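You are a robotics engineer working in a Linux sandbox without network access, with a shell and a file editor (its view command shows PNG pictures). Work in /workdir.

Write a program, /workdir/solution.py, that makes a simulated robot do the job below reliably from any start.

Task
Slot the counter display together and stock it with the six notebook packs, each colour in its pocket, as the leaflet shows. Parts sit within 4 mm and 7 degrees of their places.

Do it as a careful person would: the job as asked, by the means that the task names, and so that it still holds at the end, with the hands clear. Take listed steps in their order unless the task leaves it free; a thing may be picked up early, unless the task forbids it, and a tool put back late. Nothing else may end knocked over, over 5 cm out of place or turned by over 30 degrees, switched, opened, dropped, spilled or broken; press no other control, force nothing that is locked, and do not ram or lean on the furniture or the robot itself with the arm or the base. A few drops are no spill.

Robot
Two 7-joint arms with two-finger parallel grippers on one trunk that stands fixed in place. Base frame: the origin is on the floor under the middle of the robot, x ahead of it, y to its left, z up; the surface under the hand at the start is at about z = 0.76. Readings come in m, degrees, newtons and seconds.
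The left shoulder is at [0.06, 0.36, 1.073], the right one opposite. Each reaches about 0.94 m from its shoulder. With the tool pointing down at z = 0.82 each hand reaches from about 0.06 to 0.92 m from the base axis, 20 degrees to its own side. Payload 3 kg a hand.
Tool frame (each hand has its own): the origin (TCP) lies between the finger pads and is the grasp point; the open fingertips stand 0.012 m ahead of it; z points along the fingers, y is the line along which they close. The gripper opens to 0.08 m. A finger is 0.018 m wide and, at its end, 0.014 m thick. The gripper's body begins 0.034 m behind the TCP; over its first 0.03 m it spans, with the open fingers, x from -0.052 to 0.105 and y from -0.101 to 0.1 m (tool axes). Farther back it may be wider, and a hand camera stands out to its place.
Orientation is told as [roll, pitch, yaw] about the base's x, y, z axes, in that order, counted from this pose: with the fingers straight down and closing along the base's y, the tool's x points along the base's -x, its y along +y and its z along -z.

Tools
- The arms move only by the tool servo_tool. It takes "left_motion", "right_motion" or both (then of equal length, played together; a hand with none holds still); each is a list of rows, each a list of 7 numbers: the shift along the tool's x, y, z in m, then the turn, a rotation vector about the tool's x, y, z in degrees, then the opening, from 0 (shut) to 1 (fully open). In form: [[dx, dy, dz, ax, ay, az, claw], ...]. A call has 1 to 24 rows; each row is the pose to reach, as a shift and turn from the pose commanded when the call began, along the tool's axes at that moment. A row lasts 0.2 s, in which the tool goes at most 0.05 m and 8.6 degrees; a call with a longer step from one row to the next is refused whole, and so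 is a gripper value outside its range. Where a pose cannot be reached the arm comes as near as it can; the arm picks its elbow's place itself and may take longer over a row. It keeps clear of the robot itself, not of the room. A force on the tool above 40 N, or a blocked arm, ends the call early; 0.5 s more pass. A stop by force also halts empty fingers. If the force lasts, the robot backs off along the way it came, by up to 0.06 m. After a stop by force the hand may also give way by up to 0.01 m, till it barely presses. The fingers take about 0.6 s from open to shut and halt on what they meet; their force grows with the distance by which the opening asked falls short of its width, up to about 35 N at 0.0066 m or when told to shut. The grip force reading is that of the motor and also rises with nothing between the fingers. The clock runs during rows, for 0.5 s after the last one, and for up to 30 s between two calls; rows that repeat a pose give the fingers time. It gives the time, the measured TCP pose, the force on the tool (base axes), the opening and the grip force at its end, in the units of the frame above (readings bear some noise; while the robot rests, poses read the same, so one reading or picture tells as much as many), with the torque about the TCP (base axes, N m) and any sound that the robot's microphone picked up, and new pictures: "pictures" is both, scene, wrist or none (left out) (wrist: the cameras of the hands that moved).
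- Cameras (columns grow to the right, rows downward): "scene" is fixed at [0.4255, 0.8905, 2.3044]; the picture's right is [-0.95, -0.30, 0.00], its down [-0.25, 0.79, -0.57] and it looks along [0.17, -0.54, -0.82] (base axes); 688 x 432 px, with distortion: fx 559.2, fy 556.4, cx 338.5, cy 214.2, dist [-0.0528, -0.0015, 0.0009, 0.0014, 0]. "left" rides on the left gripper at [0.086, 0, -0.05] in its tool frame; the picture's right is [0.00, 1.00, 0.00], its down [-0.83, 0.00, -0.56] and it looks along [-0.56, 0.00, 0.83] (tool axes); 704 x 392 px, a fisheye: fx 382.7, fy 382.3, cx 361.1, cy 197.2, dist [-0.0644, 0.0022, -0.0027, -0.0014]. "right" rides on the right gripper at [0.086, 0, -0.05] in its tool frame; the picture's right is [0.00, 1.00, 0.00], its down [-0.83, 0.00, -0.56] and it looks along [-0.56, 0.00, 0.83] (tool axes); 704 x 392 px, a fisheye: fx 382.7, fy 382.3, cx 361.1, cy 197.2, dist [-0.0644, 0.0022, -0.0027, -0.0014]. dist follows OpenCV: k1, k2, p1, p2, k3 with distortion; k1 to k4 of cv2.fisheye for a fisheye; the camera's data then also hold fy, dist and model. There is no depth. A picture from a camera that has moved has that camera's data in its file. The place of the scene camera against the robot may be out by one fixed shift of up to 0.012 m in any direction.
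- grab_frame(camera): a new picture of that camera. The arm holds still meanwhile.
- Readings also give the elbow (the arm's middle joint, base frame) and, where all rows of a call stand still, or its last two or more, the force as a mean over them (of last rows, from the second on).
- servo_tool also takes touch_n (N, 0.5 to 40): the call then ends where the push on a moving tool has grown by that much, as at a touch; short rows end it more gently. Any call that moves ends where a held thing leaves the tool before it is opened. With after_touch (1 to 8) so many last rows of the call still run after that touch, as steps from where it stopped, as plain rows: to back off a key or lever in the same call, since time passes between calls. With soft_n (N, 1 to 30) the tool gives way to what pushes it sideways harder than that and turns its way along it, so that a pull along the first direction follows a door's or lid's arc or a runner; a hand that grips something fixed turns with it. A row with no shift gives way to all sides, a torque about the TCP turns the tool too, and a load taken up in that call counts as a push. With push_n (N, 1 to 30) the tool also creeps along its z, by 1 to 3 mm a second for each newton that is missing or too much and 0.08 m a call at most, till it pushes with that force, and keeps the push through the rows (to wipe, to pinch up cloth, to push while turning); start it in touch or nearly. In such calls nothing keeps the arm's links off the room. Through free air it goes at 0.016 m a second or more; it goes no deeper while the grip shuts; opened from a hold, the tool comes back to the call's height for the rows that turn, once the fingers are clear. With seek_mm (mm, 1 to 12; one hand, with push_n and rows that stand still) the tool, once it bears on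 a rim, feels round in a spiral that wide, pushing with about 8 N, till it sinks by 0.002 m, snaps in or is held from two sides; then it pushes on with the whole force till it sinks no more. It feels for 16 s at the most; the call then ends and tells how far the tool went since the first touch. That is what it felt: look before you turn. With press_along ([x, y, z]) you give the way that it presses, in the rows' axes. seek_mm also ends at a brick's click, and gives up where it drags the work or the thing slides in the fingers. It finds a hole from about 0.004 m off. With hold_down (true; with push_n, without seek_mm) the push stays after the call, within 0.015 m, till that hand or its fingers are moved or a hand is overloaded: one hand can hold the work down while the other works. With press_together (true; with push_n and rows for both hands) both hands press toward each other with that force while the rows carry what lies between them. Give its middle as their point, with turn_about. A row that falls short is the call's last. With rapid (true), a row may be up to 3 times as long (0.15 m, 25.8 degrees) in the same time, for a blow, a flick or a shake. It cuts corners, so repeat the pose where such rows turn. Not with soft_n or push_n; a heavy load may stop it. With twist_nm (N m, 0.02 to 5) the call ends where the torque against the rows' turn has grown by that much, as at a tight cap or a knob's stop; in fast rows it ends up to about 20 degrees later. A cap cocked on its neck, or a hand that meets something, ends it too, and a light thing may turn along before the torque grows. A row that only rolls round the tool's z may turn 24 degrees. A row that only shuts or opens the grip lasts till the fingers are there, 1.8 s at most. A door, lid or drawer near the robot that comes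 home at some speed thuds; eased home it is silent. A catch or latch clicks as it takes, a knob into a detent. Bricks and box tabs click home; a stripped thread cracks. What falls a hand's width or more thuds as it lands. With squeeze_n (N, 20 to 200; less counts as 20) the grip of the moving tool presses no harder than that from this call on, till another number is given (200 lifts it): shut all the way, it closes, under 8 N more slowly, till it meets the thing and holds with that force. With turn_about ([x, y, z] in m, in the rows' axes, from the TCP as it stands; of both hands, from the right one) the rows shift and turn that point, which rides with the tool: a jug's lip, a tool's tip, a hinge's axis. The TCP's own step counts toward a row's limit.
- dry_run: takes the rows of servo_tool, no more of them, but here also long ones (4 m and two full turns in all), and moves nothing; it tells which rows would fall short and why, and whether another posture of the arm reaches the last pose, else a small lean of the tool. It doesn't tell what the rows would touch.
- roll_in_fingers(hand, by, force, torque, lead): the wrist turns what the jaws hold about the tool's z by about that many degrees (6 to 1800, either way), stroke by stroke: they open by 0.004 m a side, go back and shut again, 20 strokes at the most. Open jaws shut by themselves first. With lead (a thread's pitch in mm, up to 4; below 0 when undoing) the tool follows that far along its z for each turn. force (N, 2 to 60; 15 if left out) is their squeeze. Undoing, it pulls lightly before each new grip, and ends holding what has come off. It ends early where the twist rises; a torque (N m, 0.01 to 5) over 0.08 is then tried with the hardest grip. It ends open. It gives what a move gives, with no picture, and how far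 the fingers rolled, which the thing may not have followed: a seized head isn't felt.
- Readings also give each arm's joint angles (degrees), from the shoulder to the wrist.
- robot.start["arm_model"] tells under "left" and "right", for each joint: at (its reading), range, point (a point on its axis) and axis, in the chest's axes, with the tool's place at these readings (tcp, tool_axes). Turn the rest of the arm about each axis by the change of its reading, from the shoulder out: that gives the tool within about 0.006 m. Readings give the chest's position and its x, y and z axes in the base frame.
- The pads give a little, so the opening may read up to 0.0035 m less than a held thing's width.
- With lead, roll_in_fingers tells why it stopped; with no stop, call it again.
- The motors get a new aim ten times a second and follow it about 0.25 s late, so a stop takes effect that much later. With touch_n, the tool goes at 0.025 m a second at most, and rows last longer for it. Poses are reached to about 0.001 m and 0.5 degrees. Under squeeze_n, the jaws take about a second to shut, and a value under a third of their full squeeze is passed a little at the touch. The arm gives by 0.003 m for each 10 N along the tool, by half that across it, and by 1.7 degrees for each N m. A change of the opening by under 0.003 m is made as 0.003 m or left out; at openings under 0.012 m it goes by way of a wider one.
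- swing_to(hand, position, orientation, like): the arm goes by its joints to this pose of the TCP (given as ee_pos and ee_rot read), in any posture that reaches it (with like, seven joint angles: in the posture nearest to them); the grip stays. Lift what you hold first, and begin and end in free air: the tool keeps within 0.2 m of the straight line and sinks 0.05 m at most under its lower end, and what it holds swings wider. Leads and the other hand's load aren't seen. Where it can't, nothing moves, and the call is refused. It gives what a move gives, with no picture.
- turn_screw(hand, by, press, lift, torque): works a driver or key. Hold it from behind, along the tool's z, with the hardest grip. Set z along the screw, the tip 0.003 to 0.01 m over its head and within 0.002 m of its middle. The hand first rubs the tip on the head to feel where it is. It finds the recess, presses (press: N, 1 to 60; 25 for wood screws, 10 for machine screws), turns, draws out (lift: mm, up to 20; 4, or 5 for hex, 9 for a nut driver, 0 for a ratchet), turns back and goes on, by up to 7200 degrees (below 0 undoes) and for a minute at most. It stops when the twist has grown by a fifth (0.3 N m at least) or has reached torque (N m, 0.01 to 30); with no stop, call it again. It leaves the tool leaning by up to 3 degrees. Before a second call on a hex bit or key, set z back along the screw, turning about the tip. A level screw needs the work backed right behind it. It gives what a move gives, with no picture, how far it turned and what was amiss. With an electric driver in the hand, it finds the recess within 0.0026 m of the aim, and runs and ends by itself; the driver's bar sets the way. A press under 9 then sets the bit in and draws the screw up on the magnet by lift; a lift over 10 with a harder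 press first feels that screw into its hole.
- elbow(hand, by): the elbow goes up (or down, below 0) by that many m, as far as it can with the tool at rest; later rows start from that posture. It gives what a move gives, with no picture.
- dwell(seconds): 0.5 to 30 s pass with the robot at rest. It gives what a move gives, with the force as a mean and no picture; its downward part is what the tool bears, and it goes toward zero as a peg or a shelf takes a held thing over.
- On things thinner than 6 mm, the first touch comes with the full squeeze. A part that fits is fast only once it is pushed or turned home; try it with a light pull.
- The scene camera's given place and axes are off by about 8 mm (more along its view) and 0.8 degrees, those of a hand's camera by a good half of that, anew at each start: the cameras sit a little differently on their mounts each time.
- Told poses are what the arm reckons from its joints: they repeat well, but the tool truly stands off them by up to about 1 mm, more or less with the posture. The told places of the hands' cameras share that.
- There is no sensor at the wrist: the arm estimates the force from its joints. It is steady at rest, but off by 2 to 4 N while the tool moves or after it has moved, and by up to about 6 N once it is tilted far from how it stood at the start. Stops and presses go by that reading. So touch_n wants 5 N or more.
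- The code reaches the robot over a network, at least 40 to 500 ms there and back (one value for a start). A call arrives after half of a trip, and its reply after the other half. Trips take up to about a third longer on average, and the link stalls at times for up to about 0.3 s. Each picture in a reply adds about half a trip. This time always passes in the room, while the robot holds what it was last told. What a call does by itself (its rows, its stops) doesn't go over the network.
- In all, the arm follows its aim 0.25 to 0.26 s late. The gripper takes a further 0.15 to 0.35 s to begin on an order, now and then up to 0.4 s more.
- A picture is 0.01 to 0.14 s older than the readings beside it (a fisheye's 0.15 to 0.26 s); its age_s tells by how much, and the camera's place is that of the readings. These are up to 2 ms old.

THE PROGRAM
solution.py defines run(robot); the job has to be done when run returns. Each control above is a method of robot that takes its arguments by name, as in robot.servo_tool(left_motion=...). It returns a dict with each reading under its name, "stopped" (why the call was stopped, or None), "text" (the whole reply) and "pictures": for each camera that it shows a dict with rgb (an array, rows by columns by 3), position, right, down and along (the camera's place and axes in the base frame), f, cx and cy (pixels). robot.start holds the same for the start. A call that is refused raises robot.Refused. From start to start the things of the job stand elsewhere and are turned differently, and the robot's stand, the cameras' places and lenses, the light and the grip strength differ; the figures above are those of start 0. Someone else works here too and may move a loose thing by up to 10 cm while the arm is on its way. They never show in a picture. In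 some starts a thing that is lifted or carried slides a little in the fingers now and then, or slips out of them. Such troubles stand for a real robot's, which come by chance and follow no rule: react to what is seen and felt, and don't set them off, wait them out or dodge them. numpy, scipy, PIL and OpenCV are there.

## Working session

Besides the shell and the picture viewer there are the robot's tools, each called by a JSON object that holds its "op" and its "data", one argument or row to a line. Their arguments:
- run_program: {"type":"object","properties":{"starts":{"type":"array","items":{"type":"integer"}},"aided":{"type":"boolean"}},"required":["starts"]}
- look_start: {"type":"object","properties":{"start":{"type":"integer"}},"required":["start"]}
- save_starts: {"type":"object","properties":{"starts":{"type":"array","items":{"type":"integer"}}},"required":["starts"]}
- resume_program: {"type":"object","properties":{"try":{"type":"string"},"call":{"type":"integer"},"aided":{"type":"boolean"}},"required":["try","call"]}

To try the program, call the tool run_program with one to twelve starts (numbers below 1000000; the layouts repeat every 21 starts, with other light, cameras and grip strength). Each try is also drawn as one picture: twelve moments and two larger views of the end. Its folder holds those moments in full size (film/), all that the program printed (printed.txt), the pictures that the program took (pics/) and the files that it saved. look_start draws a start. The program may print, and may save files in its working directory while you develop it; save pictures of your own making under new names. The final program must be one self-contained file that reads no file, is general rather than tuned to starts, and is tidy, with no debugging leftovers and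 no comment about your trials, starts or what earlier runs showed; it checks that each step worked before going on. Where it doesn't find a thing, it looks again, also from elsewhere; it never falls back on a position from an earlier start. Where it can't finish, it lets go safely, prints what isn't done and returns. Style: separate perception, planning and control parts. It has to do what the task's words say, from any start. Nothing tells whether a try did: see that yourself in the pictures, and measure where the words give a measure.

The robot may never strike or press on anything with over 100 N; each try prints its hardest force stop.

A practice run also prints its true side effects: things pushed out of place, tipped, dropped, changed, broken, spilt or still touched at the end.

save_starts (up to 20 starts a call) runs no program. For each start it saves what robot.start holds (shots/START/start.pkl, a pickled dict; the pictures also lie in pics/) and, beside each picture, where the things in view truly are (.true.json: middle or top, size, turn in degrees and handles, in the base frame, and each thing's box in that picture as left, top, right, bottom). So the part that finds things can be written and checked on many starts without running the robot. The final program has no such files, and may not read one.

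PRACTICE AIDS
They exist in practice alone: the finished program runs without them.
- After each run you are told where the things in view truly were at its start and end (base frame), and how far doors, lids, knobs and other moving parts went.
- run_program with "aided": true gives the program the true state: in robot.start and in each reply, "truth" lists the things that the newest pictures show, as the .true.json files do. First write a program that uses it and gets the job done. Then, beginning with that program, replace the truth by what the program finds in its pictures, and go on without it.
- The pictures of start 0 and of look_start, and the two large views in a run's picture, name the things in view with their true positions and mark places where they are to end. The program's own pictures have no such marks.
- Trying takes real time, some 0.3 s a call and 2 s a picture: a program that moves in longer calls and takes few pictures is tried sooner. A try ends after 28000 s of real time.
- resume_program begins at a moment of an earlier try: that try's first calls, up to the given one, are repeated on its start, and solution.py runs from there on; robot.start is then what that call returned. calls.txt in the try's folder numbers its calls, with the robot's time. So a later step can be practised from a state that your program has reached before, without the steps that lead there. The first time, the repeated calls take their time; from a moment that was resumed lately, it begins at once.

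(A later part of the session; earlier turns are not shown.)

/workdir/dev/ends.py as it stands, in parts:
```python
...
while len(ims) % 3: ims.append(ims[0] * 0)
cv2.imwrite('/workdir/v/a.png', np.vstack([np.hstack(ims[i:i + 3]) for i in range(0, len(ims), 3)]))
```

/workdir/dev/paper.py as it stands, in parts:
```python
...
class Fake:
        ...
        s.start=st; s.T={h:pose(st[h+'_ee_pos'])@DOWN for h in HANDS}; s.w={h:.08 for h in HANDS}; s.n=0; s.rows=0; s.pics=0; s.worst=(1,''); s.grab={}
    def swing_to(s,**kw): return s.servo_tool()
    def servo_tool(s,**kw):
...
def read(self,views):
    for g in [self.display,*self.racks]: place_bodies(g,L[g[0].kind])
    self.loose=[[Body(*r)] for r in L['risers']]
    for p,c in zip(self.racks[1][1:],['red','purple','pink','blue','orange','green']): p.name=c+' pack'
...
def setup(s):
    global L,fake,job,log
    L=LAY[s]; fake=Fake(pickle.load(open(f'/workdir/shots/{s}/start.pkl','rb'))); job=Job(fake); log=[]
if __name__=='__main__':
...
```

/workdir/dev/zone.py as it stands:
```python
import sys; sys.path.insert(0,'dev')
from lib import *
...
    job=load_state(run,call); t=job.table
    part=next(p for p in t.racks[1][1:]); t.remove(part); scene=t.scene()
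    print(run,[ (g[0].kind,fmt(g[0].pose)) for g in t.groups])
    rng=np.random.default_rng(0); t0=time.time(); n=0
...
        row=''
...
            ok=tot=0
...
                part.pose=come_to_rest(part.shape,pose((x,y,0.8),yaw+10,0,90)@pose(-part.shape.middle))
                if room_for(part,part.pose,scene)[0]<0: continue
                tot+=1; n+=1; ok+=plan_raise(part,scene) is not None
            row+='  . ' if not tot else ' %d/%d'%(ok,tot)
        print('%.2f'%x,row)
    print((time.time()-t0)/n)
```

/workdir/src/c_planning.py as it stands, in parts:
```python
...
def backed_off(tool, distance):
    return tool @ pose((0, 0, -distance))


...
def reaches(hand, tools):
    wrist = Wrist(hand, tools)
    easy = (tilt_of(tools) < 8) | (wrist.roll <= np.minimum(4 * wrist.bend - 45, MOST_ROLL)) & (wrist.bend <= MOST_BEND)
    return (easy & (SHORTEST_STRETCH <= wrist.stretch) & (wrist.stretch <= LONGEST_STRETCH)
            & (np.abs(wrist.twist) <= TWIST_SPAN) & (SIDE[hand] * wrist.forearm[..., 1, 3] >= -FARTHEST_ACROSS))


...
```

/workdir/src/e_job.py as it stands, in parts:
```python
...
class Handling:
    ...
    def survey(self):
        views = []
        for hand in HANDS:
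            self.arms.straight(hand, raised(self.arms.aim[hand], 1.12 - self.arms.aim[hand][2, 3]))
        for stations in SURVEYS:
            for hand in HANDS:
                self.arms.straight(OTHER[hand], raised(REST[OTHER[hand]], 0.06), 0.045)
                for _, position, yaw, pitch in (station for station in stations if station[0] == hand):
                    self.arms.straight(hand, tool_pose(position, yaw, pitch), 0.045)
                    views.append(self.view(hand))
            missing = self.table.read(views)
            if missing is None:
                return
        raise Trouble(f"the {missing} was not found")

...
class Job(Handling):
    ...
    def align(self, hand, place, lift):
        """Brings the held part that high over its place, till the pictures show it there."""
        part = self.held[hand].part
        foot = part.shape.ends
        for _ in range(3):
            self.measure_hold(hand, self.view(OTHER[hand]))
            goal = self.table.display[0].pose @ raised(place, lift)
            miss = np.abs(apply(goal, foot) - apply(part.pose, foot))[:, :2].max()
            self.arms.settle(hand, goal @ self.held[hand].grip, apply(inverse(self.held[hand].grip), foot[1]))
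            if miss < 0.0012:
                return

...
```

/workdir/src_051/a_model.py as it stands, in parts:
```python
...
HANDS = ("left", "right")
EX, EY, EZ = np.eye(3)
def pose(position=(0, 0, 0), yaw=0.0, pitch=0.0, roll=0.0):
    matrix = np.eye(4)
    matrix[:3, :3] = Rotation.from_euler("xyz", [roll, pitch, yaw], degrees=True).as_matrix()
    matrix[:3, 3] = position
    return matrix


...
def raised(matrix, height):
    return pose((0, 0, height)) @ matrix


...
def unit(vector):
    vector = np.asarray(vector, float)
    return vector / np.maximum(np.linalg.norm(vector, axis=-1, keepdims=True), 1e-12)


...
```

```bash
cd /workdir; ls -la --time-style=full-iso dev/x_*.py dev/zone.py | awk '{print $5,$6,substr($7,1,5),$9}'; cat dev/x_roll3.py | head -60; diff src_pinch/c_planning.py src_051/c_planning.py | head -90; ls runs | tr '\n' ' ' | sed 's/_start/:/g' | cut -c1-3000
```

```text
2116 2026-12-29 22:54 dev/x_board.py
622 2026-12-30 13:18 dev/x_down.py
1266 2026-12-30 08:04 dev/x_drop.py
1276 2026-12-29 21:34 dev/x_grip.py
1458 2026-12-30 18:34 dev/x_pinch.py
2019 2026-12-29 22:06 dev/x_press.py
2587 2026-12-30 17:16 dev/x_roll.py
1999 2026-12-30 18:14 dev/x_roll2.py
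2096 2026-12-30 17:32 dev/x_roll3.py
604 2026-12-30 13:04 dev/x_turn.py
897 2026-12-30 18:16 dev/zone.py

def _work(s):
    t, arms = s.table, s.arms
    part = t.lost.pop(); t.loose.append([part]); part.pose = pose((0.5432, -0.3468, 0.775), -45.18, 0, 90)
    hand = 'right'
    def frame(side=1):
        up = part.pose[:3, 1] * np.sign(part.pose[2, 1]); out = side * part.pose[:3, 0]
        f = pose(part.middle * (1, 1, 0) + TABLE_Z * EZ); f[:3, :3] = np.transpose([out, np.cross(up, out), up]); return f
    def see(tag):
        b = part.pose
        arms.straight(hand, raised(arms.aim[hand], 0.06), 0.015)
        s.locate(part, [s.overlook(part)], 0.03)
        _log('RESULT', tag, _d(b, part.pose), _fmt(part.pose))
    def fy(f, pos, yaws=(0, 180)):
        return next(p for p in (f @ tool_pose(pos, y) for y in yaws) if reaches(hand, p))
    for test in _CFG['tests']:
        f = frame()
        if test in ('shut', 'open'):
            tool = fy(f, (0, 0 if test == 'shut' else -0.05, 0.03 + FINGER_TIP), (180, 0))
            s.look_from(hand, raised(tool, 0.05))
            if test == 'shut': arms.set_opening(hand, 0)
            arms.straight(hand, raised(tool, 0.008)); s.lower(hand, 0.016, 6)
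            p = raised(arms.tool(hand), -0.004)
            for k in range(3):
                arms.follow({hand: [pose(-f[:3, 0] * 0.007 * (k + j / 4)) @ p for j in range(1, 5)]}); _log('  F', arms.force(hand) @ f[:3, :3])
            see(test)
        if test == 'corner':
            sgn = np.sign(f[:3, 1] @ part.pose[:3, 2])
            tool = fy(f, (-0.05 + 0.02, sgn * (0.0735 - 0.02), 0.004 + FINGER_TIP), (-45 * sgn, 180 - 45 * sgn))
            s.look_from(hand, raised(tool, 0.06))
            arms.probe(hand, np.outer(cautious_steps(0.06, [0.033]), -EZ))
            arms.set_opening(hand, 0, 24); _log('  width', arms.opening(hand)); arms.picture(hand)
            arms.follow({hand: [raised(arms.aim[hand], 0.005 * k) for k in range(1, 7)]}); _log('  width', arms.opening(hand)); arms.picture(hand)
            arms.follow({hand: [raised(arms.aim[hand], -0.005 * k) for k in range(1, 6)]})
            arms.set_opening(hand, 0.08)
            see(test)
Job.work = _work
345c345
<     leaning = [body for body in scene if body is not part and body.shape.size[1] == PLATE and leans(body)]
---
>     leaning = [body for body in scene if body is not part and body.thin and leans(body)]
347c347
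<     firm += [Body(body.kind, stood_up(body.pose)) for body in leaning]
---
>     firm += [Body(body.kind, as_gripped(body)) for body in leaning]
632,689d631
<     return None
< 
< 
< PINCH_INSET, PINCH_GAP = 0.018, 0.011           # from a pack's end to the fingertips, and from its sides on their way down
< 
< 
< def pinching_poses(point, out):
<     """The poses in which a corner of the shut fingertips touches a face there; the tool leans away from that face."""
<     frame = pose(point, np.degrees(np.arctan2(out[1], out[0])))
<     tips = [(x, y, FINGER_TIP) for x in (-0.009, 0.009) for y in (-0.014, 0.014)]
<     turns = [pose(yaw=swing, pitch=lean) @ tool_pose((0, 0, 0), twist - swing)
<              for lean in (20, 32, 42) for swing in (0, -35, 35) for twist in both_ways(12, 168)]
<     return [frame @ pose(-min(apply(turn, tips), key=lambda tip: tip[0])) @ turn for turn in turns]
< 
< 
< def free_pinches(hand, tools, out, ends, scene):
<     """Those of the pinching poses that have reach and room at these shifts, also on their way out from there."""
<     tools = np.reshape(tools, (-1, 4, 4))
<     for end, off in itertools.product(ends, (0 * out, PINCH_GAP * out + 0.05 * EZ, PINCH_GAP * out)):
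<         tools = tools[reaches(hand, pose(end + off) @ tools)]
<         if len(tools):
<             moved = pose(end + off) @ tools
<             rooms = (clearance(hand_movers(0.0), moved, bodies, 0.01) for bodies in (scene, [TABLE]))
<             tools = tools[(next(rooms) >= 0.005) & (next(rooms) >= 0.001) & (arm_room(hand, moved, scene) >= 0.01)]
<     return list(tools)
< 
< 
< def plan_raise(part, scene):
<     """A pack that lies flat is too wide for one hand. Both hands take it between their shut fingertips near one
<     end and lift that end, till the pack hangs down and can be stood on the table. Returns each hand's
<     pose at the pack with its way out from there, the corners of their common way, and the pack's last pose."""
<     if part.kind != "pack" or abs(part.pose[2, 1]) < np.cos(np.radians(25)):
<         return None
<     others, size, middle = [body for body in scene if body is not part], part.shape.size, part.middle
<     high = (apply(part.pose, part.shape.corners)[:, 2].max() - size[1] - TABLE_Z + 0.012) * EZ
<     moves = sorted(itertools.product(*[np.arange(-0.15, 0.151, 0.03)] * 2, [0]), key=np.linalg.norm)
<     for (across, along, end), side in itertools.product(((0, 2, 1), (2, 0, 1), (2, 0, -1), (0, 2, -1)), (1, -1)):
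<         ahead, arm = end * part.pose[:3, along], size[along] / 2 - PINCH_INSET
<         outs = {hand: side * SIDE[hand] * part.pose[:3, across] for hand in HANDS}
<         if abs(outs["left"][2]) > 0.12 or outs["left"][1] < -0.35:
<             continue
<         pinch = middle + arm * ahead + 0.004 * EZ
<         tools = {hand: free_pinches(hand, pinching_poses(pinch + out * size[across] / 2, out), out, np.zeros((1, 3)), others)
<                  for hand, out in outs.items()}
<         if not all(tools.values()):
<             continue
<         upright = pose(middle) @ step_pose([0, 0, 0, *unit(np.cross(ahead, EZ)) * 90]) @ pose(-middle) @ part.pose
<         places = np.array([pose(move) for move in moves]) @ come_to_rest(part.shape, upright)
<         for place in places[(room_for(part, places, others) >= 0.025) & (places[:, 0, 3] >= TABLE_FRONT + 0.03)][:6]:
<             last = apply(place, part.shape.middle) + arm * EZ - pinch
<             way = np.array([np.zeros(3), (middle - pinch) * (1, 1, 0) + last * EZ + high, last + high, last])
<             hanging = [pose(way[1] - last + share * (way[2] - way[1])) @ place for share in np.linspace(0, 1, 6)]
<             pairs = np.array(list(itertools.product(*(free_pinches(hand, tools[hand], outs[hand], [way[1] / 2, way[1], last], others)
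<                                                       for hand in HANDS))))
<             if len(pairs) and room_for(part, hanging, others).min() >= 0.004:
<                 apart = np.min([arms_apart(*(pose(shift) @ pairs).swapaxes(0, 1)) for shift in way], axis=0)
<                 if apart.max() >= ARMS_APART:
<                     return dict(zip(HANDS, zip(pairs[apart.argmax()], outs.values()))), way, place
002:0 003:0 004:0 005:0 005:1 005:12 005:17 005:4 005:9 006:0 007:0 008:0 009:0 010:0 011:0 012:0 013:0 014:0 015:0 016:0 017:0 018:0 019:0 020:0 021:0 022:0 023:0 024:0 025:0 025:1 025:3 025:4 025:8 025:9 026:0 026:10 026:11 026:13 026:14 026:2 026:3 026:4 026:5 026:6 026:7 026:9 027:15 027:16 027:18 027:19 027:20 027:22 027:28 027:33 028:21 028:23 028:24 028:25 028:26 028:27 028:29 028:30 029:26 030:26 031:32 031:35 031:38 031:42 031:44 031:47 031:48 032:32 033:47 034:47 035:32 035:35 035:38 035:42 035:44 035:47 035:48 036:42 037:38 038:32 038:35 038:42 038:44 038:47 038:48 039:1 040:13 041:13 042:13 043:13 044:13 045:13 046:13 047:13 048:13 049:13 050:13 051:31 051:34 051:36 051:37 051:39 051:40 051:41 051:43 
```

```bash
cd /workdir && cat dev/x_roll.py dev/x_roll2.py dev/zone.py; for r in 040 041 042 043 044 045; do echo "## $r"; grep -v "unwind\|confirm" runs/${r}_start13/log.txt | sed 's/  */ /g; s/servo_tool //' | cut -c1-170 | tail -14; done
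```

```text
def _work(s):
    s.persist(s.survey)
    t, arms = s.table, s.arms
    part = min(t.racks[1][1:], key=lambda p: p.middle[0])
    rng = np.random.default_rng(_CFG.get('seed', 0))
    for k, (ROLL, PRESS) in enumerate(_CFG.get('trials', [(20, .008)] * 2)):
        globals().update(ROLL_LEAN=ROLL, ROLL_PRESS=PRESS)
        hand = s.take(lambda: next(iter(ways_to_take(part, all_grasps('pack'), t.scene())), None), 'pack')
        s.lift_out(hand); hold = s.held[hand]
        level = come_to_rest(part.shape, part.pose); best = None
        for _ in range(1500):
            p = pose((rng.uniform(.42, .66), rng.uniform(-.38, .2), TABLE_Z), rng.uniform(0, 360)) @ pose((0, 0, 0.025), 0, 0, 0)
            c = pose(level[:3, 3] * (1, 1, 0) + TABLE_Z * EZ)
            p = p @ pose(roll=rng.choice([-38, 38])) @ inverse(pose(c[:3, 3], yaw_of(level) if abs(level[2, 2]) > .5 else yaw_of(level @ pose(pitch=90)))) @ level
            p = raised(p, TABLE_Z + 0.006 - apply(p, part.shape.corners)[:, 2].min())
            flat = Body('pack', pose(apply(p, part.shape.middle) * (1, 1, 0) + TABLE_Z * EZ), Shape().block(.16, .16, .1))
            room = clearance([Body('x', np.eye(4), flat.shape)], flat.pose, t.scene(), 0.2)[0]
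            if flat.middle[0] > 0.5 and reaches(hand, p @ hold.grip) and clearance(s.movers(hand), p @ hold.grip, [TABLE, *t.scene()])[0] > 0.004 and (best is None or room > best[0]): best = room, p
        s.go(hand, best[1] @ hold.grip)
        part.pose = best[1]; del s.held[hand]; arms.gripping.discard(hand)
        arms.set_opening(hand, FULL_OPENING)
        arms.straight(hand, raised(backed_off(arms.aim[hand], 0.06), 0.05))
        s.search_for(part)
        plan = plan_roll(part, t.scene())
        _log('ROLL', ROLL, PRESS, _fmt(part.pose), plan and (plan[0], _fmt(plan[1][0] @ DOWN)))
        if plan:
            f = Arms.follow
            def slow(a, paths, **o):
                (h, path), = paths.items()
                if len(path) < 24 or o or not _S.get("rolling"): return f(a, paths, **o)
                for i in range(0, len(path), 4):
                    r = f(a, {h: path[i:i + 4]}); _log('   row', i, r, a.force(h), _d(a.aim[h], a.tool(h))); a.picture(h)
                    if r: return r
            if _CFG.get('slow'): Arms.follow = slow
            s.roll_up(part, *plan)
            Arms.follow = f
            _log('ROLLED', _fmt(part.pose), 'up', part.pose[2, :3])
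Job.work = _work
_wrap(Handling, 'lower', None, lambda s, c, r, *a: _S.update(rolling=True))
_wrap(Handling, 'overlook', lambda s, *a: _S.update(rolling=False))

def _work(s):
    t, arms = s.table, s.arms
    part = t.lost.pop(); t.loose.append([part]); part.pose = pose((0.5432, -0.3468, 0.775), -45.18, 0, 90) @ pose(-part.shape.middle) if _CFG.get('mid') else pose((0.5432, -0.3468, 0.775), -45.18, 0, 90)
    hand = 'right'
    _log('weight?')
    for lean, d, press, side, end, angles in _CFG['trials']:
        width, thickness, length = part.shape.size
        up = part.pose[:3, 1] * np.sign(part.pose[2, 1]); out = side * part.pose[:3, 0]
        edge = pose(part.middle + (out * width - up * thickness) / 2)
        edge[:3, :3] = np.transpose([out, np.cross(up, out), up])
        e = end * np.sign(edge[:3, 1] @ part.pose[:3, 2])
        best = None
        for yaw in (0, 180):
            over = pose((0, e * (length / 2 + FULL_OPENING / 2 - 0.002 - 0.02), 0))
            finger = pose(pitch=lean) @ tool_pose((0.009, 0, FINGER_TIP), yaw)
            def tool(angle, press, over=over, finger=finger):
                corner = pose(pitch=angle)[:3, 2] * (thickness - press)
                return edge @ over @ pose(corner - d * pose(pitch=max(angle, lean))[:3, 0]) @ finger
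            if reaches(hand, tool(0, 0)) and (best is None or yaw == 180): best = tool
        tool = best
        _log('TRIAL', lean, d, press, side, end, _fmt(tool(0, 0) @ DOWN))
        s.look_from(hand, raised(tool(0, 0), 0.05))
        arms.straight(hand, raised(tool(0, 0), 0.008))
        f0 = arms.force(hand)
        s.lower(hand, 0.016, 6)
        dz = (arms.tool(hand) - tool(0, 0))[2, 3]
        ps = [raised(tool(angle, press * np.interp(angle, (10, 45, 75), (1, 0.7, 0.3))), dz) for angle in angles]
        r = arms.follow({hand: ps})
        _log('   done', r, 'F', ((arms.force(hand) - f0) @ edge[:3, :3]).round(1)); arms.picture(hand)
        arms.straight(hand, raised(arms.aim[hand], 0.06), 0.015)
        s.locate(part, [s.overlook(part)], 0.03)
        _log('RESULT', _fmt(part.pose))
        if abs(part.pose[2, 1]) < 0.9: return
Job.work = _work
import sys; sys.path.insert(0,'dev')
from lib import *
for run,call in (('038_start44',700),('028_start21',540)):
    job=load_state(run,call); t=job.table
    part=next(p for p in t.racks[1][1:]); t.remove(part); scene=t.scene()
    print(run,[ (g[0].kind,fmt(g[0].pose)) for g in t.groups])
    rng=np.random.default_rng(0); t0=time.time(); n=0
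    for x in np.arange(0.44,0.85,0.04):
        row=''
        for y in np.r_[np.arange(0.1,-0.15,-0.05),np.arange(-0.3,-0.46,-0.05)]:
            ok=tot=0
            for yaw in range(0,180,30):
                part.pose=come_to_rest(part.shape,pose((x,y,0.8),yaw+10,0,90)@pose(-part.shape.middle))
                if room_for(part,part.pose,scene)[0]<0: continue
                tot+=1; n+=1; ok+=plan_raise(part,scene) is not None
            row+='  . ' if not tot else ' %d/%d'%(ok,tot)
        print('%.2f'%x,row)
    print((time.time()-t0)/n)
## 040
 tall riser (537.0 -162.2 760.0 | 0.00 0.00 139.32) sup 0.89 
 low riser (562.1 47.5 760.0 | -0.00 0.00 84.62) sup 0.88 
 tall riser (470.1 73.4 760.0 | -0.00 -0.00 14.10) sup 0.87 
 low riser (507.5 159.2 760.0 | -0.00 -0.00 19.93) sup 0.84 ['red pack', 'purple pack', 'pink pack', 'blue pack', 'orange pack', 'green pack']
[ 16 58.0] part red pack True (-0.79 -0.12 0.00 | -0.03 0.00 -0.35) sup 0.78
[ 19 66.4] . {'touch_n': 8.0} r [ 0.6452 -0.2304 0.8886] F[2.0, -1.5, 1.6] w0.0356
[ 21 69.0] close_on red pack right (0.0 0.0 123.0 | 0.00 0.00 0.00) tool (645.1 -230.1 889.0 | -0.03 -0.00 -81.46) True w 0.0296
[ 21 69.0] lift red pack right
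[ 22 71.2] EXC Traceback (most recent call last):
 File "solution.py", line 3119, in run
 File "solution.py", line 2964, in run
 File "solution.py", line 3144, in _work
TypeError: 'NoneType' object is not subscriptable
[ 22 71.2] end; cpu 41
## 041
[ 53 125.6] row 24 None [1.7 0.5 2.4] (-0.44 -0.38 0.23 | -0.02 0.00 0.06)
[ 55 127.4] row 28 None [ 2.2 -1.6 0.4] (7.40 0.70 -19.19 | -0.02 -0.20 0.06)
[ 57 128.8] Trouble: the right hand fell short of its goal
[ 57 128.8] TRAVEL FAIL right (380.0 -570.1 1059.9 | 0.03 -0.03 0.03) -> (397.9 -457.1 850.9 | 0.00 20.00 168.76) at (398.3 -457.7 870.3 | -0.10 19.70 168.80) q [-33.3, -
[ 60 131.4] Trouble: the right hand fell short of its goal
[ 60 131.4] TRAVEL FAIL right (398.3 -457.7 870.3 | -0.10 19.70 168.80) -> (397.9 -457.1 808.9 | 0.00 20.00 168.76) at (397.5 -457.7 868.7 | -0.10 19.60 168.70) q [-31.6,
[ 66 139.6] row 0 None [ 3.5 0.3 -0.2] (0.13 -0.03 0.05 | -0.13 -0.21 -0.04)
[ 68 141.5] row 4 None [ 2.5 -0.9 0.4] (0.01 0.12 -0.01 | 0.01 0.21 -0.01)
[ 70 143.5] row 8 None [2.5 0.1 0.4] (-0.13 0.35 -0.08 | 0.25 -0.22 0.18)
[ 72 145.3] row 12 None [ 2.8 -1. -1.5] (-0.37 0.29 0.15 | -0.03 -0.05 0.30)
[ 74 147.2] row 16 None [ 3.2 -0.1 -0.4] (0.25 -0.32 0.02 | 0.03 -0.35 0.12)
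[ 76 149.1] row 20 None [ 1.3 2. -0.5] (0.06 -0.08 0.10 | 0.02 -0.16 0.24)
[ 78 150.8] row 24 None [ 3. 2. -0.8] (-0.20 0.70 0.20 | 0.10 -0.00 -0.10)
[ 79 150.8] end; cpu 41
## 042
[ 48 125.6] . {'touch_n': 6} STOP row 11 (right hand): touch r [ 0.4512 -0.5166 0.8006] F[2.2, 0.8, 1.0] w0.0796
[ 48 125.6] lower 16.0 left 7.3
[ 49 127.2] row 0 None [-1.4 0.2 22.4] (-0.83 -0.94 -6.88 | 0.87 0.10 -0.35)
[ 51 129.1] row 4 None [2.3 1.2 0.4] (-0.68 -0.39 0.42 | -0.09 -0.10 0.02)
[ 53 131.0] row 8 None [1.6 0.8 0.1] (-0.40 0.01 0.41 | -0.29 -0.10 0.02)
[ 55 132.8] row 12 None [ 3.1 1. -1.9] (-0.56 -0.15 0.41 | -0.29 -0.10 0.02)
[ 57 134.7] row 16 None [ 2.8 1. -0.9] (-0.33 0.46 -0.01 | -0.29 -0.10 0.02)
[ 59 136.6] row 20 None [3.1 1.9 0.1] (-0.20 0.17 0.06 | -0.29 -0.10 0.02)
[ 61 138.1] row 24 None [ 1.5 1.1 -0.2] (0.01 0.38 0.48 | -0.29 -0.10 0.02)
[ 65 145.0] SLIP/LOST red pack (589.0 -392.9 810.0 | 135.18 90.00 0.00)
[ 79 168.6] FOUND red pack 4 (542.0 -346.4 775.0 | 90.00 0.00 -45.47) rel (382.7 -195.7 15.0 | 90.00 -0.00 45.47) sup 0.78
[ 79 168.6] ROLLED (542.0 -346.4 775.0 | 90.00 0.00 -45.47) up [-0. 1. -0.]
[ 79 168.6] Trouble: the pack cannot be gripped where it is
[ 84 184.8] end; cpu 42
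## 043
[ 42 104.2] weight?
[ 42 104.2] TRIAL 3 0.005 0.008 1 -1 (594.5 -372.9 801.8 | 0.00 -3.00 134.82)
[ 42 104.2] Trouble: there is no free way for the right hand
[ 49 117.4] end; cpu 0
## 044
[ 78 159.6] TRIAL 3 0.009 0.008 -1 1 (390.4 -428.0 802.0 | -0.00 -3.00 -44.59)
[ 82 167.9] . {'touch_n': 6} STOP row 10 (right hand): the force on the tool passed its limit r [ 0.3907 -0.4279 0.802 ] F[1.0, -1.8, 1.5] w0.0796
[ 82 167.9] lower 16.0 left 7.8
[ 83 169.0] ang 0 None F [ 6.7 4.3 27.3] lag [ 0.5 -0.3 6.3]
[ 84 170.2] . {} STOP row 2 (right hand): the force on the tool passed its limit a r [ 0.3901 -0.4263 0.7997] F[0.1, -0.9, 1.7] w0.0796
[ 84 170.2] ang 3 stopped in row 2 (right hand): the force on the tool passed its limit at 43 N (the readings are from after the stop); the commanded pose is now the meas
[ 85 171.3] ang 6 None F [ 5.6 3.3 24.2] lag [ 0.1 -0.2 6.7]
[ 87 172.8] ang 9 None F [ 6.5 3.8 22.8] lag [0.6 0.3 5.8]
[ 88 174.0] ang 12 None F [ 5.8 3.7 20.5] lag [0.5 0.2 5.5]
[ 89 175.2] ang 16 None F [ 6. 4.1 26.5] lag [-0.3 0.1 4.9]
[ 91 176.7] ang 20 None F [-0.1 2.8 16. ] lag [-1.4 0. 4.4]
[ 92 177.8] ang 25 None F [-0.6 1.8 1.5] lag [-0.2 0.8 -0.1]
[ 95 183.0] RESULT (542.4 -346.6 775.0 | 90.00 -0.00 -44.84)
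[ 101 192.8] end; cpu 1
## 045
[ 52 126.9] F [7.138 1.2245 9.5 ]
[ 56 135.0] RESULT shut (-14.11 -0.00 0.25 | -0.00 0.20 0.00) (533.1 -337.0 775.0 | 90.00 -0.00 -44.98)
[ 60 144.5] . {'touch_n': 6} STOP row 11 (right hand): touch r [ 0.4458 -0.4243 0.8018] F[3.4, 0.0, -0.6] w0.08
[ 60 144.5] lower 16.0 left 7.3
[ 61 146.1] F [5.1623 1.4833 6.4 ]
[ 62 147.6] F [5.9403 1.8367 5.2 ]
[ 63 149.1] F [5.3041 2.6147 6.4 ]
[ 66 155.2] RESULT open (-1.68 0.00 -0.33 | -0.00 -0.03 0.00) (532.1 -335.5 775.0 | 90.00 -0.00 -45.01)
[ 69 163.6] . {'touch_n': 8.0} r [ 0.4213 -0.4041 0.7826] F[3.3, -0.3, 1.1] w0.08
[ 70 164.8] . {'touch_n': 8.0} r [ 0.4209 -0.4042 0.776 ] F[3.8, 1.0, -0.2] w0.08
[ 71 169.1] width 0.0
[ 73 171.4] width 0.0
[ 79 179.1] RESULT corner (18.93 -0.00 -29.33 | 0.00 3.25 -0.00) (566.2 -328.2 775.0 | 90.00 0.00 -41.76)
[ 85 188.8] end; cpu 1
```

View /workdir/runs/051_start41/film.png

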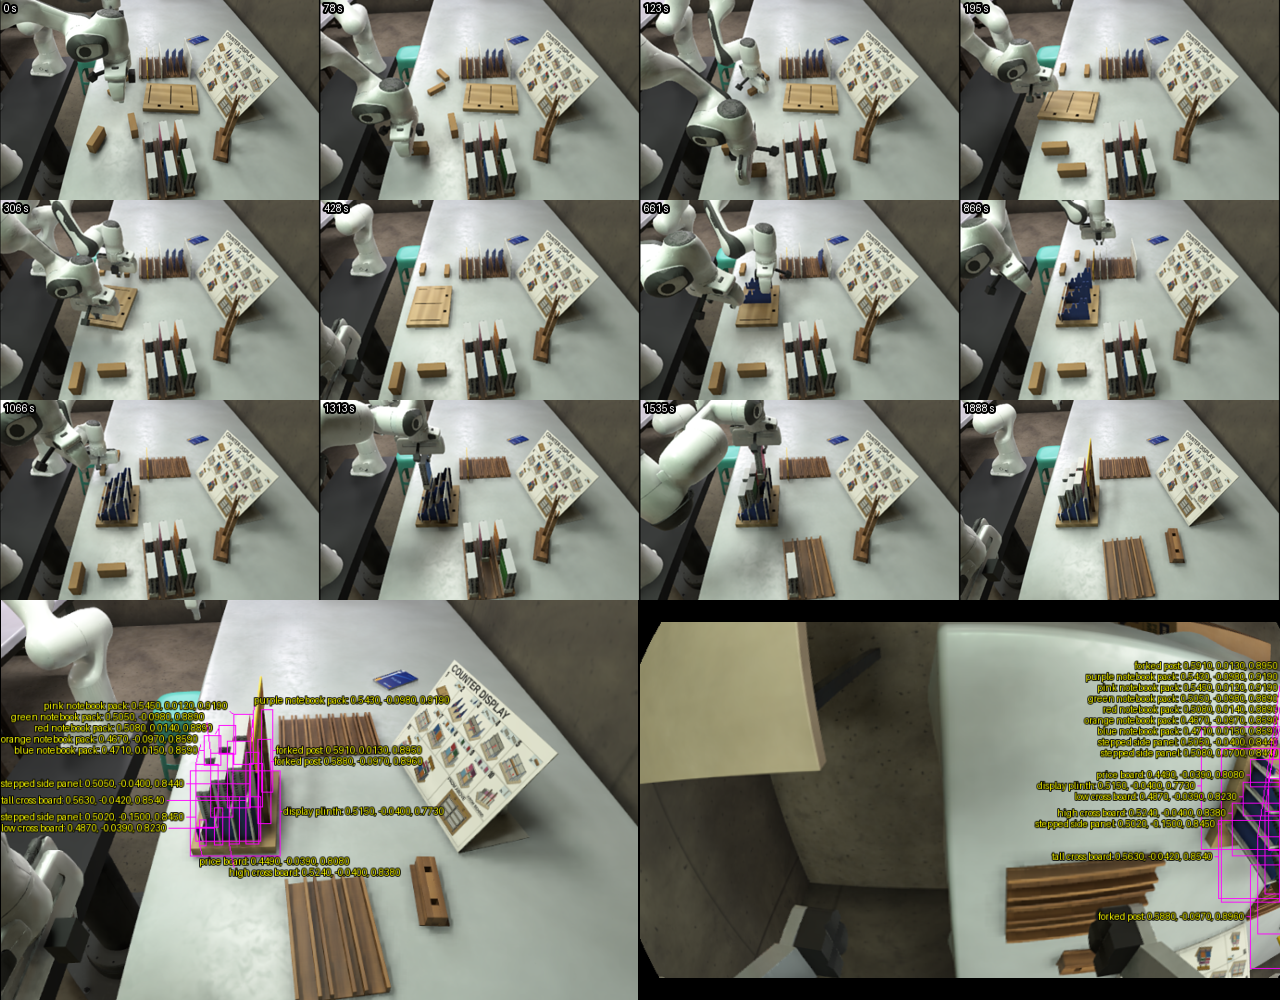

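```bash
cd /workdir && ls shots | tr '\n' ' '; cat > dev/top.py <<'EOF'
import sys,pickle,numpy as np,cv2
ims=[]
for s in sys.argv[2:]:
    st=pickle.load(open(f'/workdir/shots/{s}/start.pkl','rb')); p=st['pictures']['scene']
    z=float(sys.argv[1]); xs=np.arange(1.0,-0.2,-0.004); ys=np.arange(0.9,-0.9,-0.004)
    X,Y=np.meshgrid(xs,ys,indexing='ij'); P=np.stack([X,Y,X*0+z],-1).reshape(-1,3)
    R=np.array([p['right'],p['down'],p['along']]); L=(P-p['position'])@R.T
    K=np.array([[p['f'],0,p['cx']],[0,p.get('fy',p['f']),p['cy']],[0,0,1]])
    uv,_=cv2.projectPoints(L,np.zeros(3),np.zeros(3),K,np.array(p.get('dist',[0]*5),float)); uv=uv.reshape(X.shape+(2,)).astype(np.float32)
    im=cv2.remap(np.ascontiguousarray(p['rgb'][:,:,::-1]),uv[...,0],uv[...,1],cv2.INTER_LINEAR)
    for x in (0,.1,.2,.3,.4): 
        r=int((1.0-x)/.004); im[r,::6]=(0,255,255); cv2.putText(im,'%.1f'%x,(2,r),0,.35,(0,255,255))
    for y in (-.6,-.3,0,.3,.6):
        c=int((.9-y)/.004); im[::6,c]=(0,255,0)
    cv2.putText(im,s,(200,15),0,.5,(0,0,255),2); ims.append(im)
while len(ims)%3: ims.append(ims[0]*0)
cv2.imwrite('/workdir/v/a.png',np.vstack([np.hstack(ims[i:i+3]) for i in range(0,len(ims),3)]))
EOF
python dev/top.py 0.75 0 1 2 3 4 5 6 7 8 9 10 11
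```

```text
0 1 10 11 12 13 14 15 16 17 18 19 2 3 4 5 6 7 8 9 
```

View /workdir/v/a.png

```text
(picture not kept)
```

```bash
cd /workdir; grep -H "FOUND .*pack\|SLIP/LOST .*pack" runs/0{25,26,27,28,29,30,31,32,33,34,35,36,37,38,51}_*/log.txt | sed 's/  */ /g; s/runs\///; s/\/log.txt//' | cut -c1-170; echo; grep -H "GAVE UP" runs/0{26,27,28,31,38,51}_*/log.txt | sed 's/  */ /g; s/runs\///; s/\/log.txt//' | cut -c1-150
```

```text
028_start21:[ 568 963.2] SLIP/LOST red pack (534.9 -24.3 934.5 | 0.20 0.10 -91.10)
028_start21:[ 586 990.3] FOUND red pack 4 (646.1 -76.8 774.8 | -90.69 -0.15 -92.69) rel (20.9 114.7 14.8 | -90.69 -0.15 -1.11) sup 0.79
028_start21:[ 751 1270.5] SLIP/LOST purple pack (556.8 -107.9 845.6 | 0.04 0.06 -91.63)
028_start21:[ 767 1296.1] NOT FOUND purple pack 4 (556.8 -107.9 845.6 | 0.04 0.06 -91.63) rel (54.7 26.2 85.6 | 0.04 0.06 0.17) sup 0.28
028_start21:[ 773 1313.6] NOT FOUND purple pack 6 (556.8 -107.9 845.6 | 0.04 0.06 -91.63) rel (55.5 25.9 85.6 | 0.04 0.06 0.29) sup 0.25
028_start21:[ 785 1346.1] NOT FOUND purple pack 6 (556.8 -107.9 845.6 | 0.04 0.06 -91.63) rel (53.8 26.0 85.6 | 0.04 0.06 0.16) sup 0.24
028_start21:[ 791 1366.9] NOT FOUND purple pack 8 (556.8 -107.9 845.6 | 0.04 0.06 -91.63) rel (54.0 26.1 85.6 | 0.04 0.06 0.06) sup 0.22
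028_start21:[ 803 1401.4] NOT FOUND purple pack 6 (556.8 -107.9 845.6 | 0.04 0.06 -91.63) rel (54.4 26.1 85.6 | 0.04 0.06 0.12) sup 0.23
028_start21:[ 809 1420.3] NOT FOUND purple pack 8 (556.8 -107.9 845.6 | 0.04 0.06 -91.63) rel (54.2 25.7 85.6 | 0.04 0.06 0.17) sup 0.23
028_start21:[ 822 1454.3] NOT FOUND purple pack 6 (556.8 -107.9 845.6 | 0.04 0.06 -91.63) rel (55.2 26.0 85.6 | 0.04 0.06 -0.08) sup 0.26
028_start21:[ 828 1475.3] NOT FOUND purple pack 8 (556.8 -107.9 845.6 | 0.04 0.06 -91.63) rel (55.0 26.0 85.6 | 0.04 0.06 -0.05) sup 0.25
028_start21:[ 845 1514.4] NOT FOUND purple pack 4 (556.8 -107.9 845.6 | 0.04 0.06 -91.63) rel (54.6 26.1 85.6 | 0.04 0.06 0.26) sup 0.27
028_start21:[ 851 1533.4] NOT FOUND purple pack 6 (556.8 -107.9 845.6 | 0.04 0.06 -91.63) rel (54.7 25.9 85.6 | 0.04 0.06 0.31) sup 0.26
028_start21:[ 864 1566.2] NOT FOUND purple pack 6 (556.8 -107.9 845.6 | 0.04 0.06 -91.63) rel (54.3 26.3 85.6 | 0.04 0.06 0.21) sup 0.27
028_start21:[ 871 1590.9] NOT FOUND purple pack 8 (556.8 -107.9 845.6 | 0.04 0.06 -91.63) rel (54.1 26.5 85.6 | 0.04 0.06 0.19) sup 0.21
028_start21:[ 883 1626.3] NOT FOUND purple pack 6 (556.8 -107.9 845.6 | 0.04 0.06 -91.63) rel (54.5 26.2 85.6 | 0.04 0.06 0.03) sup 0.22
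028_start21:[ 889 1646.8] NOT FOUND purple pack 8 (556.8 -107.9 845.6 | 0.04 0.06 -91.63) rel (54.3 25.9 85.6 | 0.04 0.06 0.10) sup 0.21
028_start21:[ 902 1681.6] NOT FOUND purple pack 6 (556.8 -107.9 845.6 | 0.04 0.06 -91.63) rel (55.5 25.9 85.6 | 0.04 0.06 0.04) sup 0.24
028_start21:[ 908 1703.5] NOT FOUND purple pack 8 (556.8 -107.9 845.6 | 0.04 0.06 -91.63) rel (55.3 26.1 85.6 | 0.04 0.06 0.03) sup 0.26
028_start21:[ 926 1743.1] NOT FOUND purple pack 4 (556.8 -107.9 845.6 | 0.04 0.06 -91.63) rel (55.1 26.0 85.6 | 0.04 0.06 0.14) sup 0.26
028_start21:[ 932 1760.7] NOT FOUND purple pack 6 (556.8 -107.9 845.6 | 0.04 0.06 -91.63) rel (55.8 25.9 85.6 | 0.04 0.06 0.24) sup 0.24
028_start21:[ 944 1793.3] NOT FOUND purple pack 6 (556.8 -107.9 845.6 | 0.04 0.06 -91.63) rel (54.4 26.2 85.6 | 0.04 0.06 0.46) sup 0.25
028_start21:[ 950 1816.0] NOT FOUND purple pack 8 (556.8 -107.9 845.6 | 0.04 0.06 -91.63) rel (54.2 26.1 85.6 | 0.04 0.06 0.18) sup 0.24
028_start21:[ 962 1851.4] NOT FOUND purple pack 6 (556.8 -107.9 845.6 | 0.04 0.06 -91.63) rel (54.7 26.1 85.6 | 0.04 0.06 0.16) sup 0.24
028_start21:[ 968 1872.0] NOT FOUND purple pack 8 (556.8 -107.9 845.6 | 0.04 0.06 -91.63) rel (54.1 25.6 85.6 | 0.04 0.06 0.15) sup 0.24
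028_start21:[ 982 1911.6] NOT FOUND purple pack 6 (556.8 -107.9 845.6 | 0.04 0.06 -91.63) rel (56.9 25.9 85.6 | 0.04 0.06 -0.03) sup 0.26
028_start21:[ 990 1938.1] NOT FOUND purple pack 8 (556.8 -107.9 845.6 | 0.04 0.06 -91.63) rel (56.5 26.1 85.6 | 0.04 0.06 -0.04) sup 0.26
028_start21:[1007 1974.2] NOT FOUND purple pack 4 (556.8 -107.9 845.6 | 0.04 0.06 -91.63) rel (54.9 26.5 85.6 | 0.04 0.06 -0.13) sup 0.26
028_start21:[1013 1992.3] NOT FOUND purple pack 6 (556.8 -107.9 845.6 | 0.04 0.06 -91.63) rel (54.6 26.2 85.6 | 0.04 0.06 -0.01) sup 0.25
028_start21:[1025 2024.4] NOT FOUND purple pack 6 (556.8 -107.9 845.6 | 0.04 0.06 -91.63) rel (54.3 25.7 85.6 | 0.04 0.06 -0.06) sup 0.25
028_start21:[1031 2043.5] NOT FOUND purple pack 8 (556.8 -107.9 845.6 | 0.04 0.06 -91.63) rel (54.3 26.0 85.6 | 0.04 0.06 -0.09) sup 0.23
028_start21:[1043 2077.7] NOT FOUND purple pack 6 (556.8 -107.9 845.6 | 0.04 0.06 -91.63) rel (54.6 25.9 85.6 | 0.04 0.06 0.17) sup 0.23
028_start21:[1049 2099.5] NOT FOUND purple pack 8 (556.8 -107.9 845.6 | 0.04 0.06 -91.63) rel (55.0 26.0 85.6 | 0.04 0.06 0.06) sup 0.22
028_start21:[1062 2134.6] NOT FOUND purple pack 6 (556.8 -107.9 845.6 | 0.04 0.06 -91.63) rel (55.8 26.0 85.6 | 0.04 0.06 -0.04) sup 0.23
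028_start21:[1068 2154.6] NOT FOUND purple pack 8 (556.8 -107.9 845.6 | 0.04 0.06 -91.63) rel (56.0 26.0 85.6 | 0.04 0.06 -0.10) sup 0.24
030_start26:[1003 2078.8] SLIP/LOST blue pack (539.6 -259.4 884.5 | 25.00 -2.80 -53.50)
030_start26:[1020 2107.9] FOUND blue pack 4 (560.4 -257.0 772.9 | 90.31 -0.97 -35.07) rel (258.8 24.7 12.9 | 90.31 -0.97 52.79) sup 0.76
030_start26:[1255 2621.4] SLIP/LOST red pack (773.8 -35.7 887.0 | 15.00 -10.20 -12.70)
030_start26:[1274 2653.4] FOUND red pack 4 (798.1 -30.5 775.1 | 90.51 0.68 4.13) rel (37.9 270.3 15.1 | 90.51 0.68 92.28) sup 0.71
030_start26:[1285 2688.8] SLIP/LOST red pack (798.8 -29.4 775.0 | 90.00 0.00 4.40)
030_start26:[1300 2723.6] FOUND red pack 4 (798.8 -30.0 774.0 | 89.95 1.10 3.73) rel (37.1 271.1 14.0 | 89.95 1.10 91.85) sup 0.69
030_start26:[1318 2769.7] SLIP/LOST red pack (799.3 -29.6 775.0 | 90.00 0.00 4.40)
030_start26:[1331 2800.5] FOUND red pack 4 (798.9 -30.5 773.7 | 89.89 0.75 3.72) rel (37.4 271.0 13.7 | 89.89 0.75 91.92) sup 0.69
038_start35:[ 598 1194.1] SLIP/LOST blue pack (717.7 -319.8 800.9 | 0.30 0.10 -92.30)
038_start35:[ 614 1221.3] FOUND blue pack 4 (718.7 -318.7 766.9 | 0.40 -0.07 -92.10) rel (370.6 196.0 6.9 | 0.40 -0.07 -2.39) sup 0.78
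038_start44:[ 858 1735.9] SLIP/LOST purple pack (539.6 -116.2 965.8 | -0.00 -0.20 -89.80)
038_start44:[ 875 1762.8] FOUND purple pack 4 (611.1 -282.0 800.3 | -89.99 0.43 -147.79) rel (222.8 94.2 40.3 | -89.99 0.43 -58.45) sup 0.80
051_start36:[ 719 1294.2] SLIP/LOST pink pack (564.0 -25.5 846.0 | 0.00 0.00 -90.50)
051_start36:[ 734 1319.0] FOUND pink pack 4 (566.5 -26.9 845.5 | 0.53 -0.19 -88.55) rel (-53.7 28.8 85.5 | 0.53 -0.19 2.08) sup 0.77

027_start16:[ 343 655.9] GAVE UP on tall board the tall board cannot be gripped where it is
027_start19:[ 346 677.6] GAVE UP on tall board the tall board cannot be gripped where it is
027_start28:[ 626 1053.4] GAVE UP on green pack the green pack cannot be gripped where it is
027_start33:[ 667 1413.2] GAVE UP on low riser the low riser could not be gripped
027_start33:[1115 2165.5] GAVE UP on post the post cannot be gripped where it is
027_start33:[1257 2503.5] GAVE UP on header the right hand fell short of its goal
028_start21:[ 194 410.1] GAVE UP on panel the panel cannot be gripped where it is
028_start21:[ 201 421.7] GAVE UP on panel the panel cannot be gripped where it is
028_start21:[ 238 480.6] GAVE UP on price board the price board cannot be gripped where it is
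028_start21:[ 245 491.0] GAVE UP on low board the low board cannot be gripped where it is
028_start21:[ 348 591.6] GAVE UP on high board the high board has slid in the fingers
028_start21:[ 427 730.2] GAVE UP on low riser there is no free way for the left hand
028_start21:[ 590 1020.2] GAVE UP on red pack there is no room for the low riser
028_start21:[ 675 1147.1] GAVE UP on green pack the green pack cannot be handed over
028_start21:[1068 2154.6] GAVE UP on purple pack the purple pack is lost
028_start24:[ 668 1177.6] GAVE UP on tall riser the tall riser cannot be gripped where it is
028_start24:[ 918 1659.5] GAVE UP on post there is no room for the tall riser
028_start24:[ 976 1815.2] GAVE UP on header there is no room for the tall riser
028_start25:[ 535 974.0] GAVE UP on high board the high board cannot be handed over
028_start29:[ 977 1845.1] GAVE UP on header the header does not sit in its place
028_start30:[ 466 932.4] GAVE UP on low board the low board cannot be gripped where it isgrep: runs/032_*/log.txt: No such file or directory
grep: runs/033_*/log.txt: No such file or directory
grep: runs/034_*/log.txt: No such file or directory
```

```bash
cd /workdir && cat > dev/e1.py <<'EOF'
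exec(open('/workdir/dev/lib.py').read())
# reach of a tool that comes along the front edge, closing about vertically
for hand in HANDS:
  for head in (1,-1):
    for pitch in (0,15,30,45):
      for psi in (15,):
        row=''
        for y in np.arange(0.4,-0.51,-0.05):
            c=''
            for cam in (1,-1):
                z=pose(yaw=head*(90-psi),pitch=pitch)[:3,0]; x=cam*unit(np.cross(EZ,z))*head   # cam=1: camera toward the robot
                T=pose((0.29,y,0.78)); T[:3,:3]=np.transpose([x,np.cross(z,x),z])
                ok=reaches(hand,T) and reaches(hand,backed_off(T,0.05)) and reaches(hand,raised(T,0.06))
                c+=('r' if x[0]<0 else 't') if ok else '.'
            row+=' '+c
        print('%5s head%+d pitch%2d'%(hand,head,pitch),row)
print(' '*20,*['%2d'%round(abs(y)*100) for y in np.arange(0.4,-0.51,-0.05)])
EOF
python dev/e1.py
```

```text
 left head+1 pitch 0  rt rt rt rt rt rt rt rt .. .. .. .. .. .. .. .. .. .. ..
 left head+1 pitch15  rt rt rt rt rt rt rt rt rt .. .. .. .. .. .. .. .. .. ..
 left head+1 pitch30  .. rt rt rt rt rt rt rt rt rt .. .. .. .. .. .. .. .. ..
 left head+1 pitch45  .. .. rt rt rt rt rt rt rt rt rt .. .. .. .. .. .. .. ..
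 left head-1 pitch 0  rt rt rt rt rt rt .. .. .. .. .. .. .. .. .. .. .. .. ..
 left head-1 pitch15  rt rt rt rt .. .. .. .. .. .. .. .. .. .. .. .. .. .. ..
 left head-1 pitch30  rt rt .. .. .. .. .. .. .. .. .. .. .. .. .. .. .. .. ..
 left head-1 pitch45  .. .. .. .. .. .. .. .. .. .. .. .. .. .. .. .. .. .. ..
right head+1 pitch 0  .. .. .. .. .. .. .. .. .. .. .. rt rt rt rt rt rt rt rt
right head+1 pitch15  .. .. .. .. .. .. .. .. .. .. .. .. .. rt rt rt rt rt rt
right head+1 pitch30  .. .. .. .. .. .. .. .. .. .. .. .. .. .. .. rt rt rt rt
right head+1 pitch45  .. .. .. .. .. .. .. .. .. .. .. .. .. .. .. .. .. rt rt
right head-1 pitch 0  .. .. .. .. .. .. .. .. .. rt rt rt rt rt rt rt rt .t .t
right head-1 pitch15  .. .. .. .. .. .. .. .. rt rt rt rt rt rt rt rt rt .t .t
right head-1 pitch30  .. .. .. .. .. .. .. rt rt rt rt rt rt rt rt rt .. .. ..
right head-1 pitch45  .. .. .. .. .. .. rt rt rt rt rt rt rt rt rt .. .. .. ..
                     40 35 30 25 20 15 10  5  0  5 10 15 20 25 30 35 40 45 50
```

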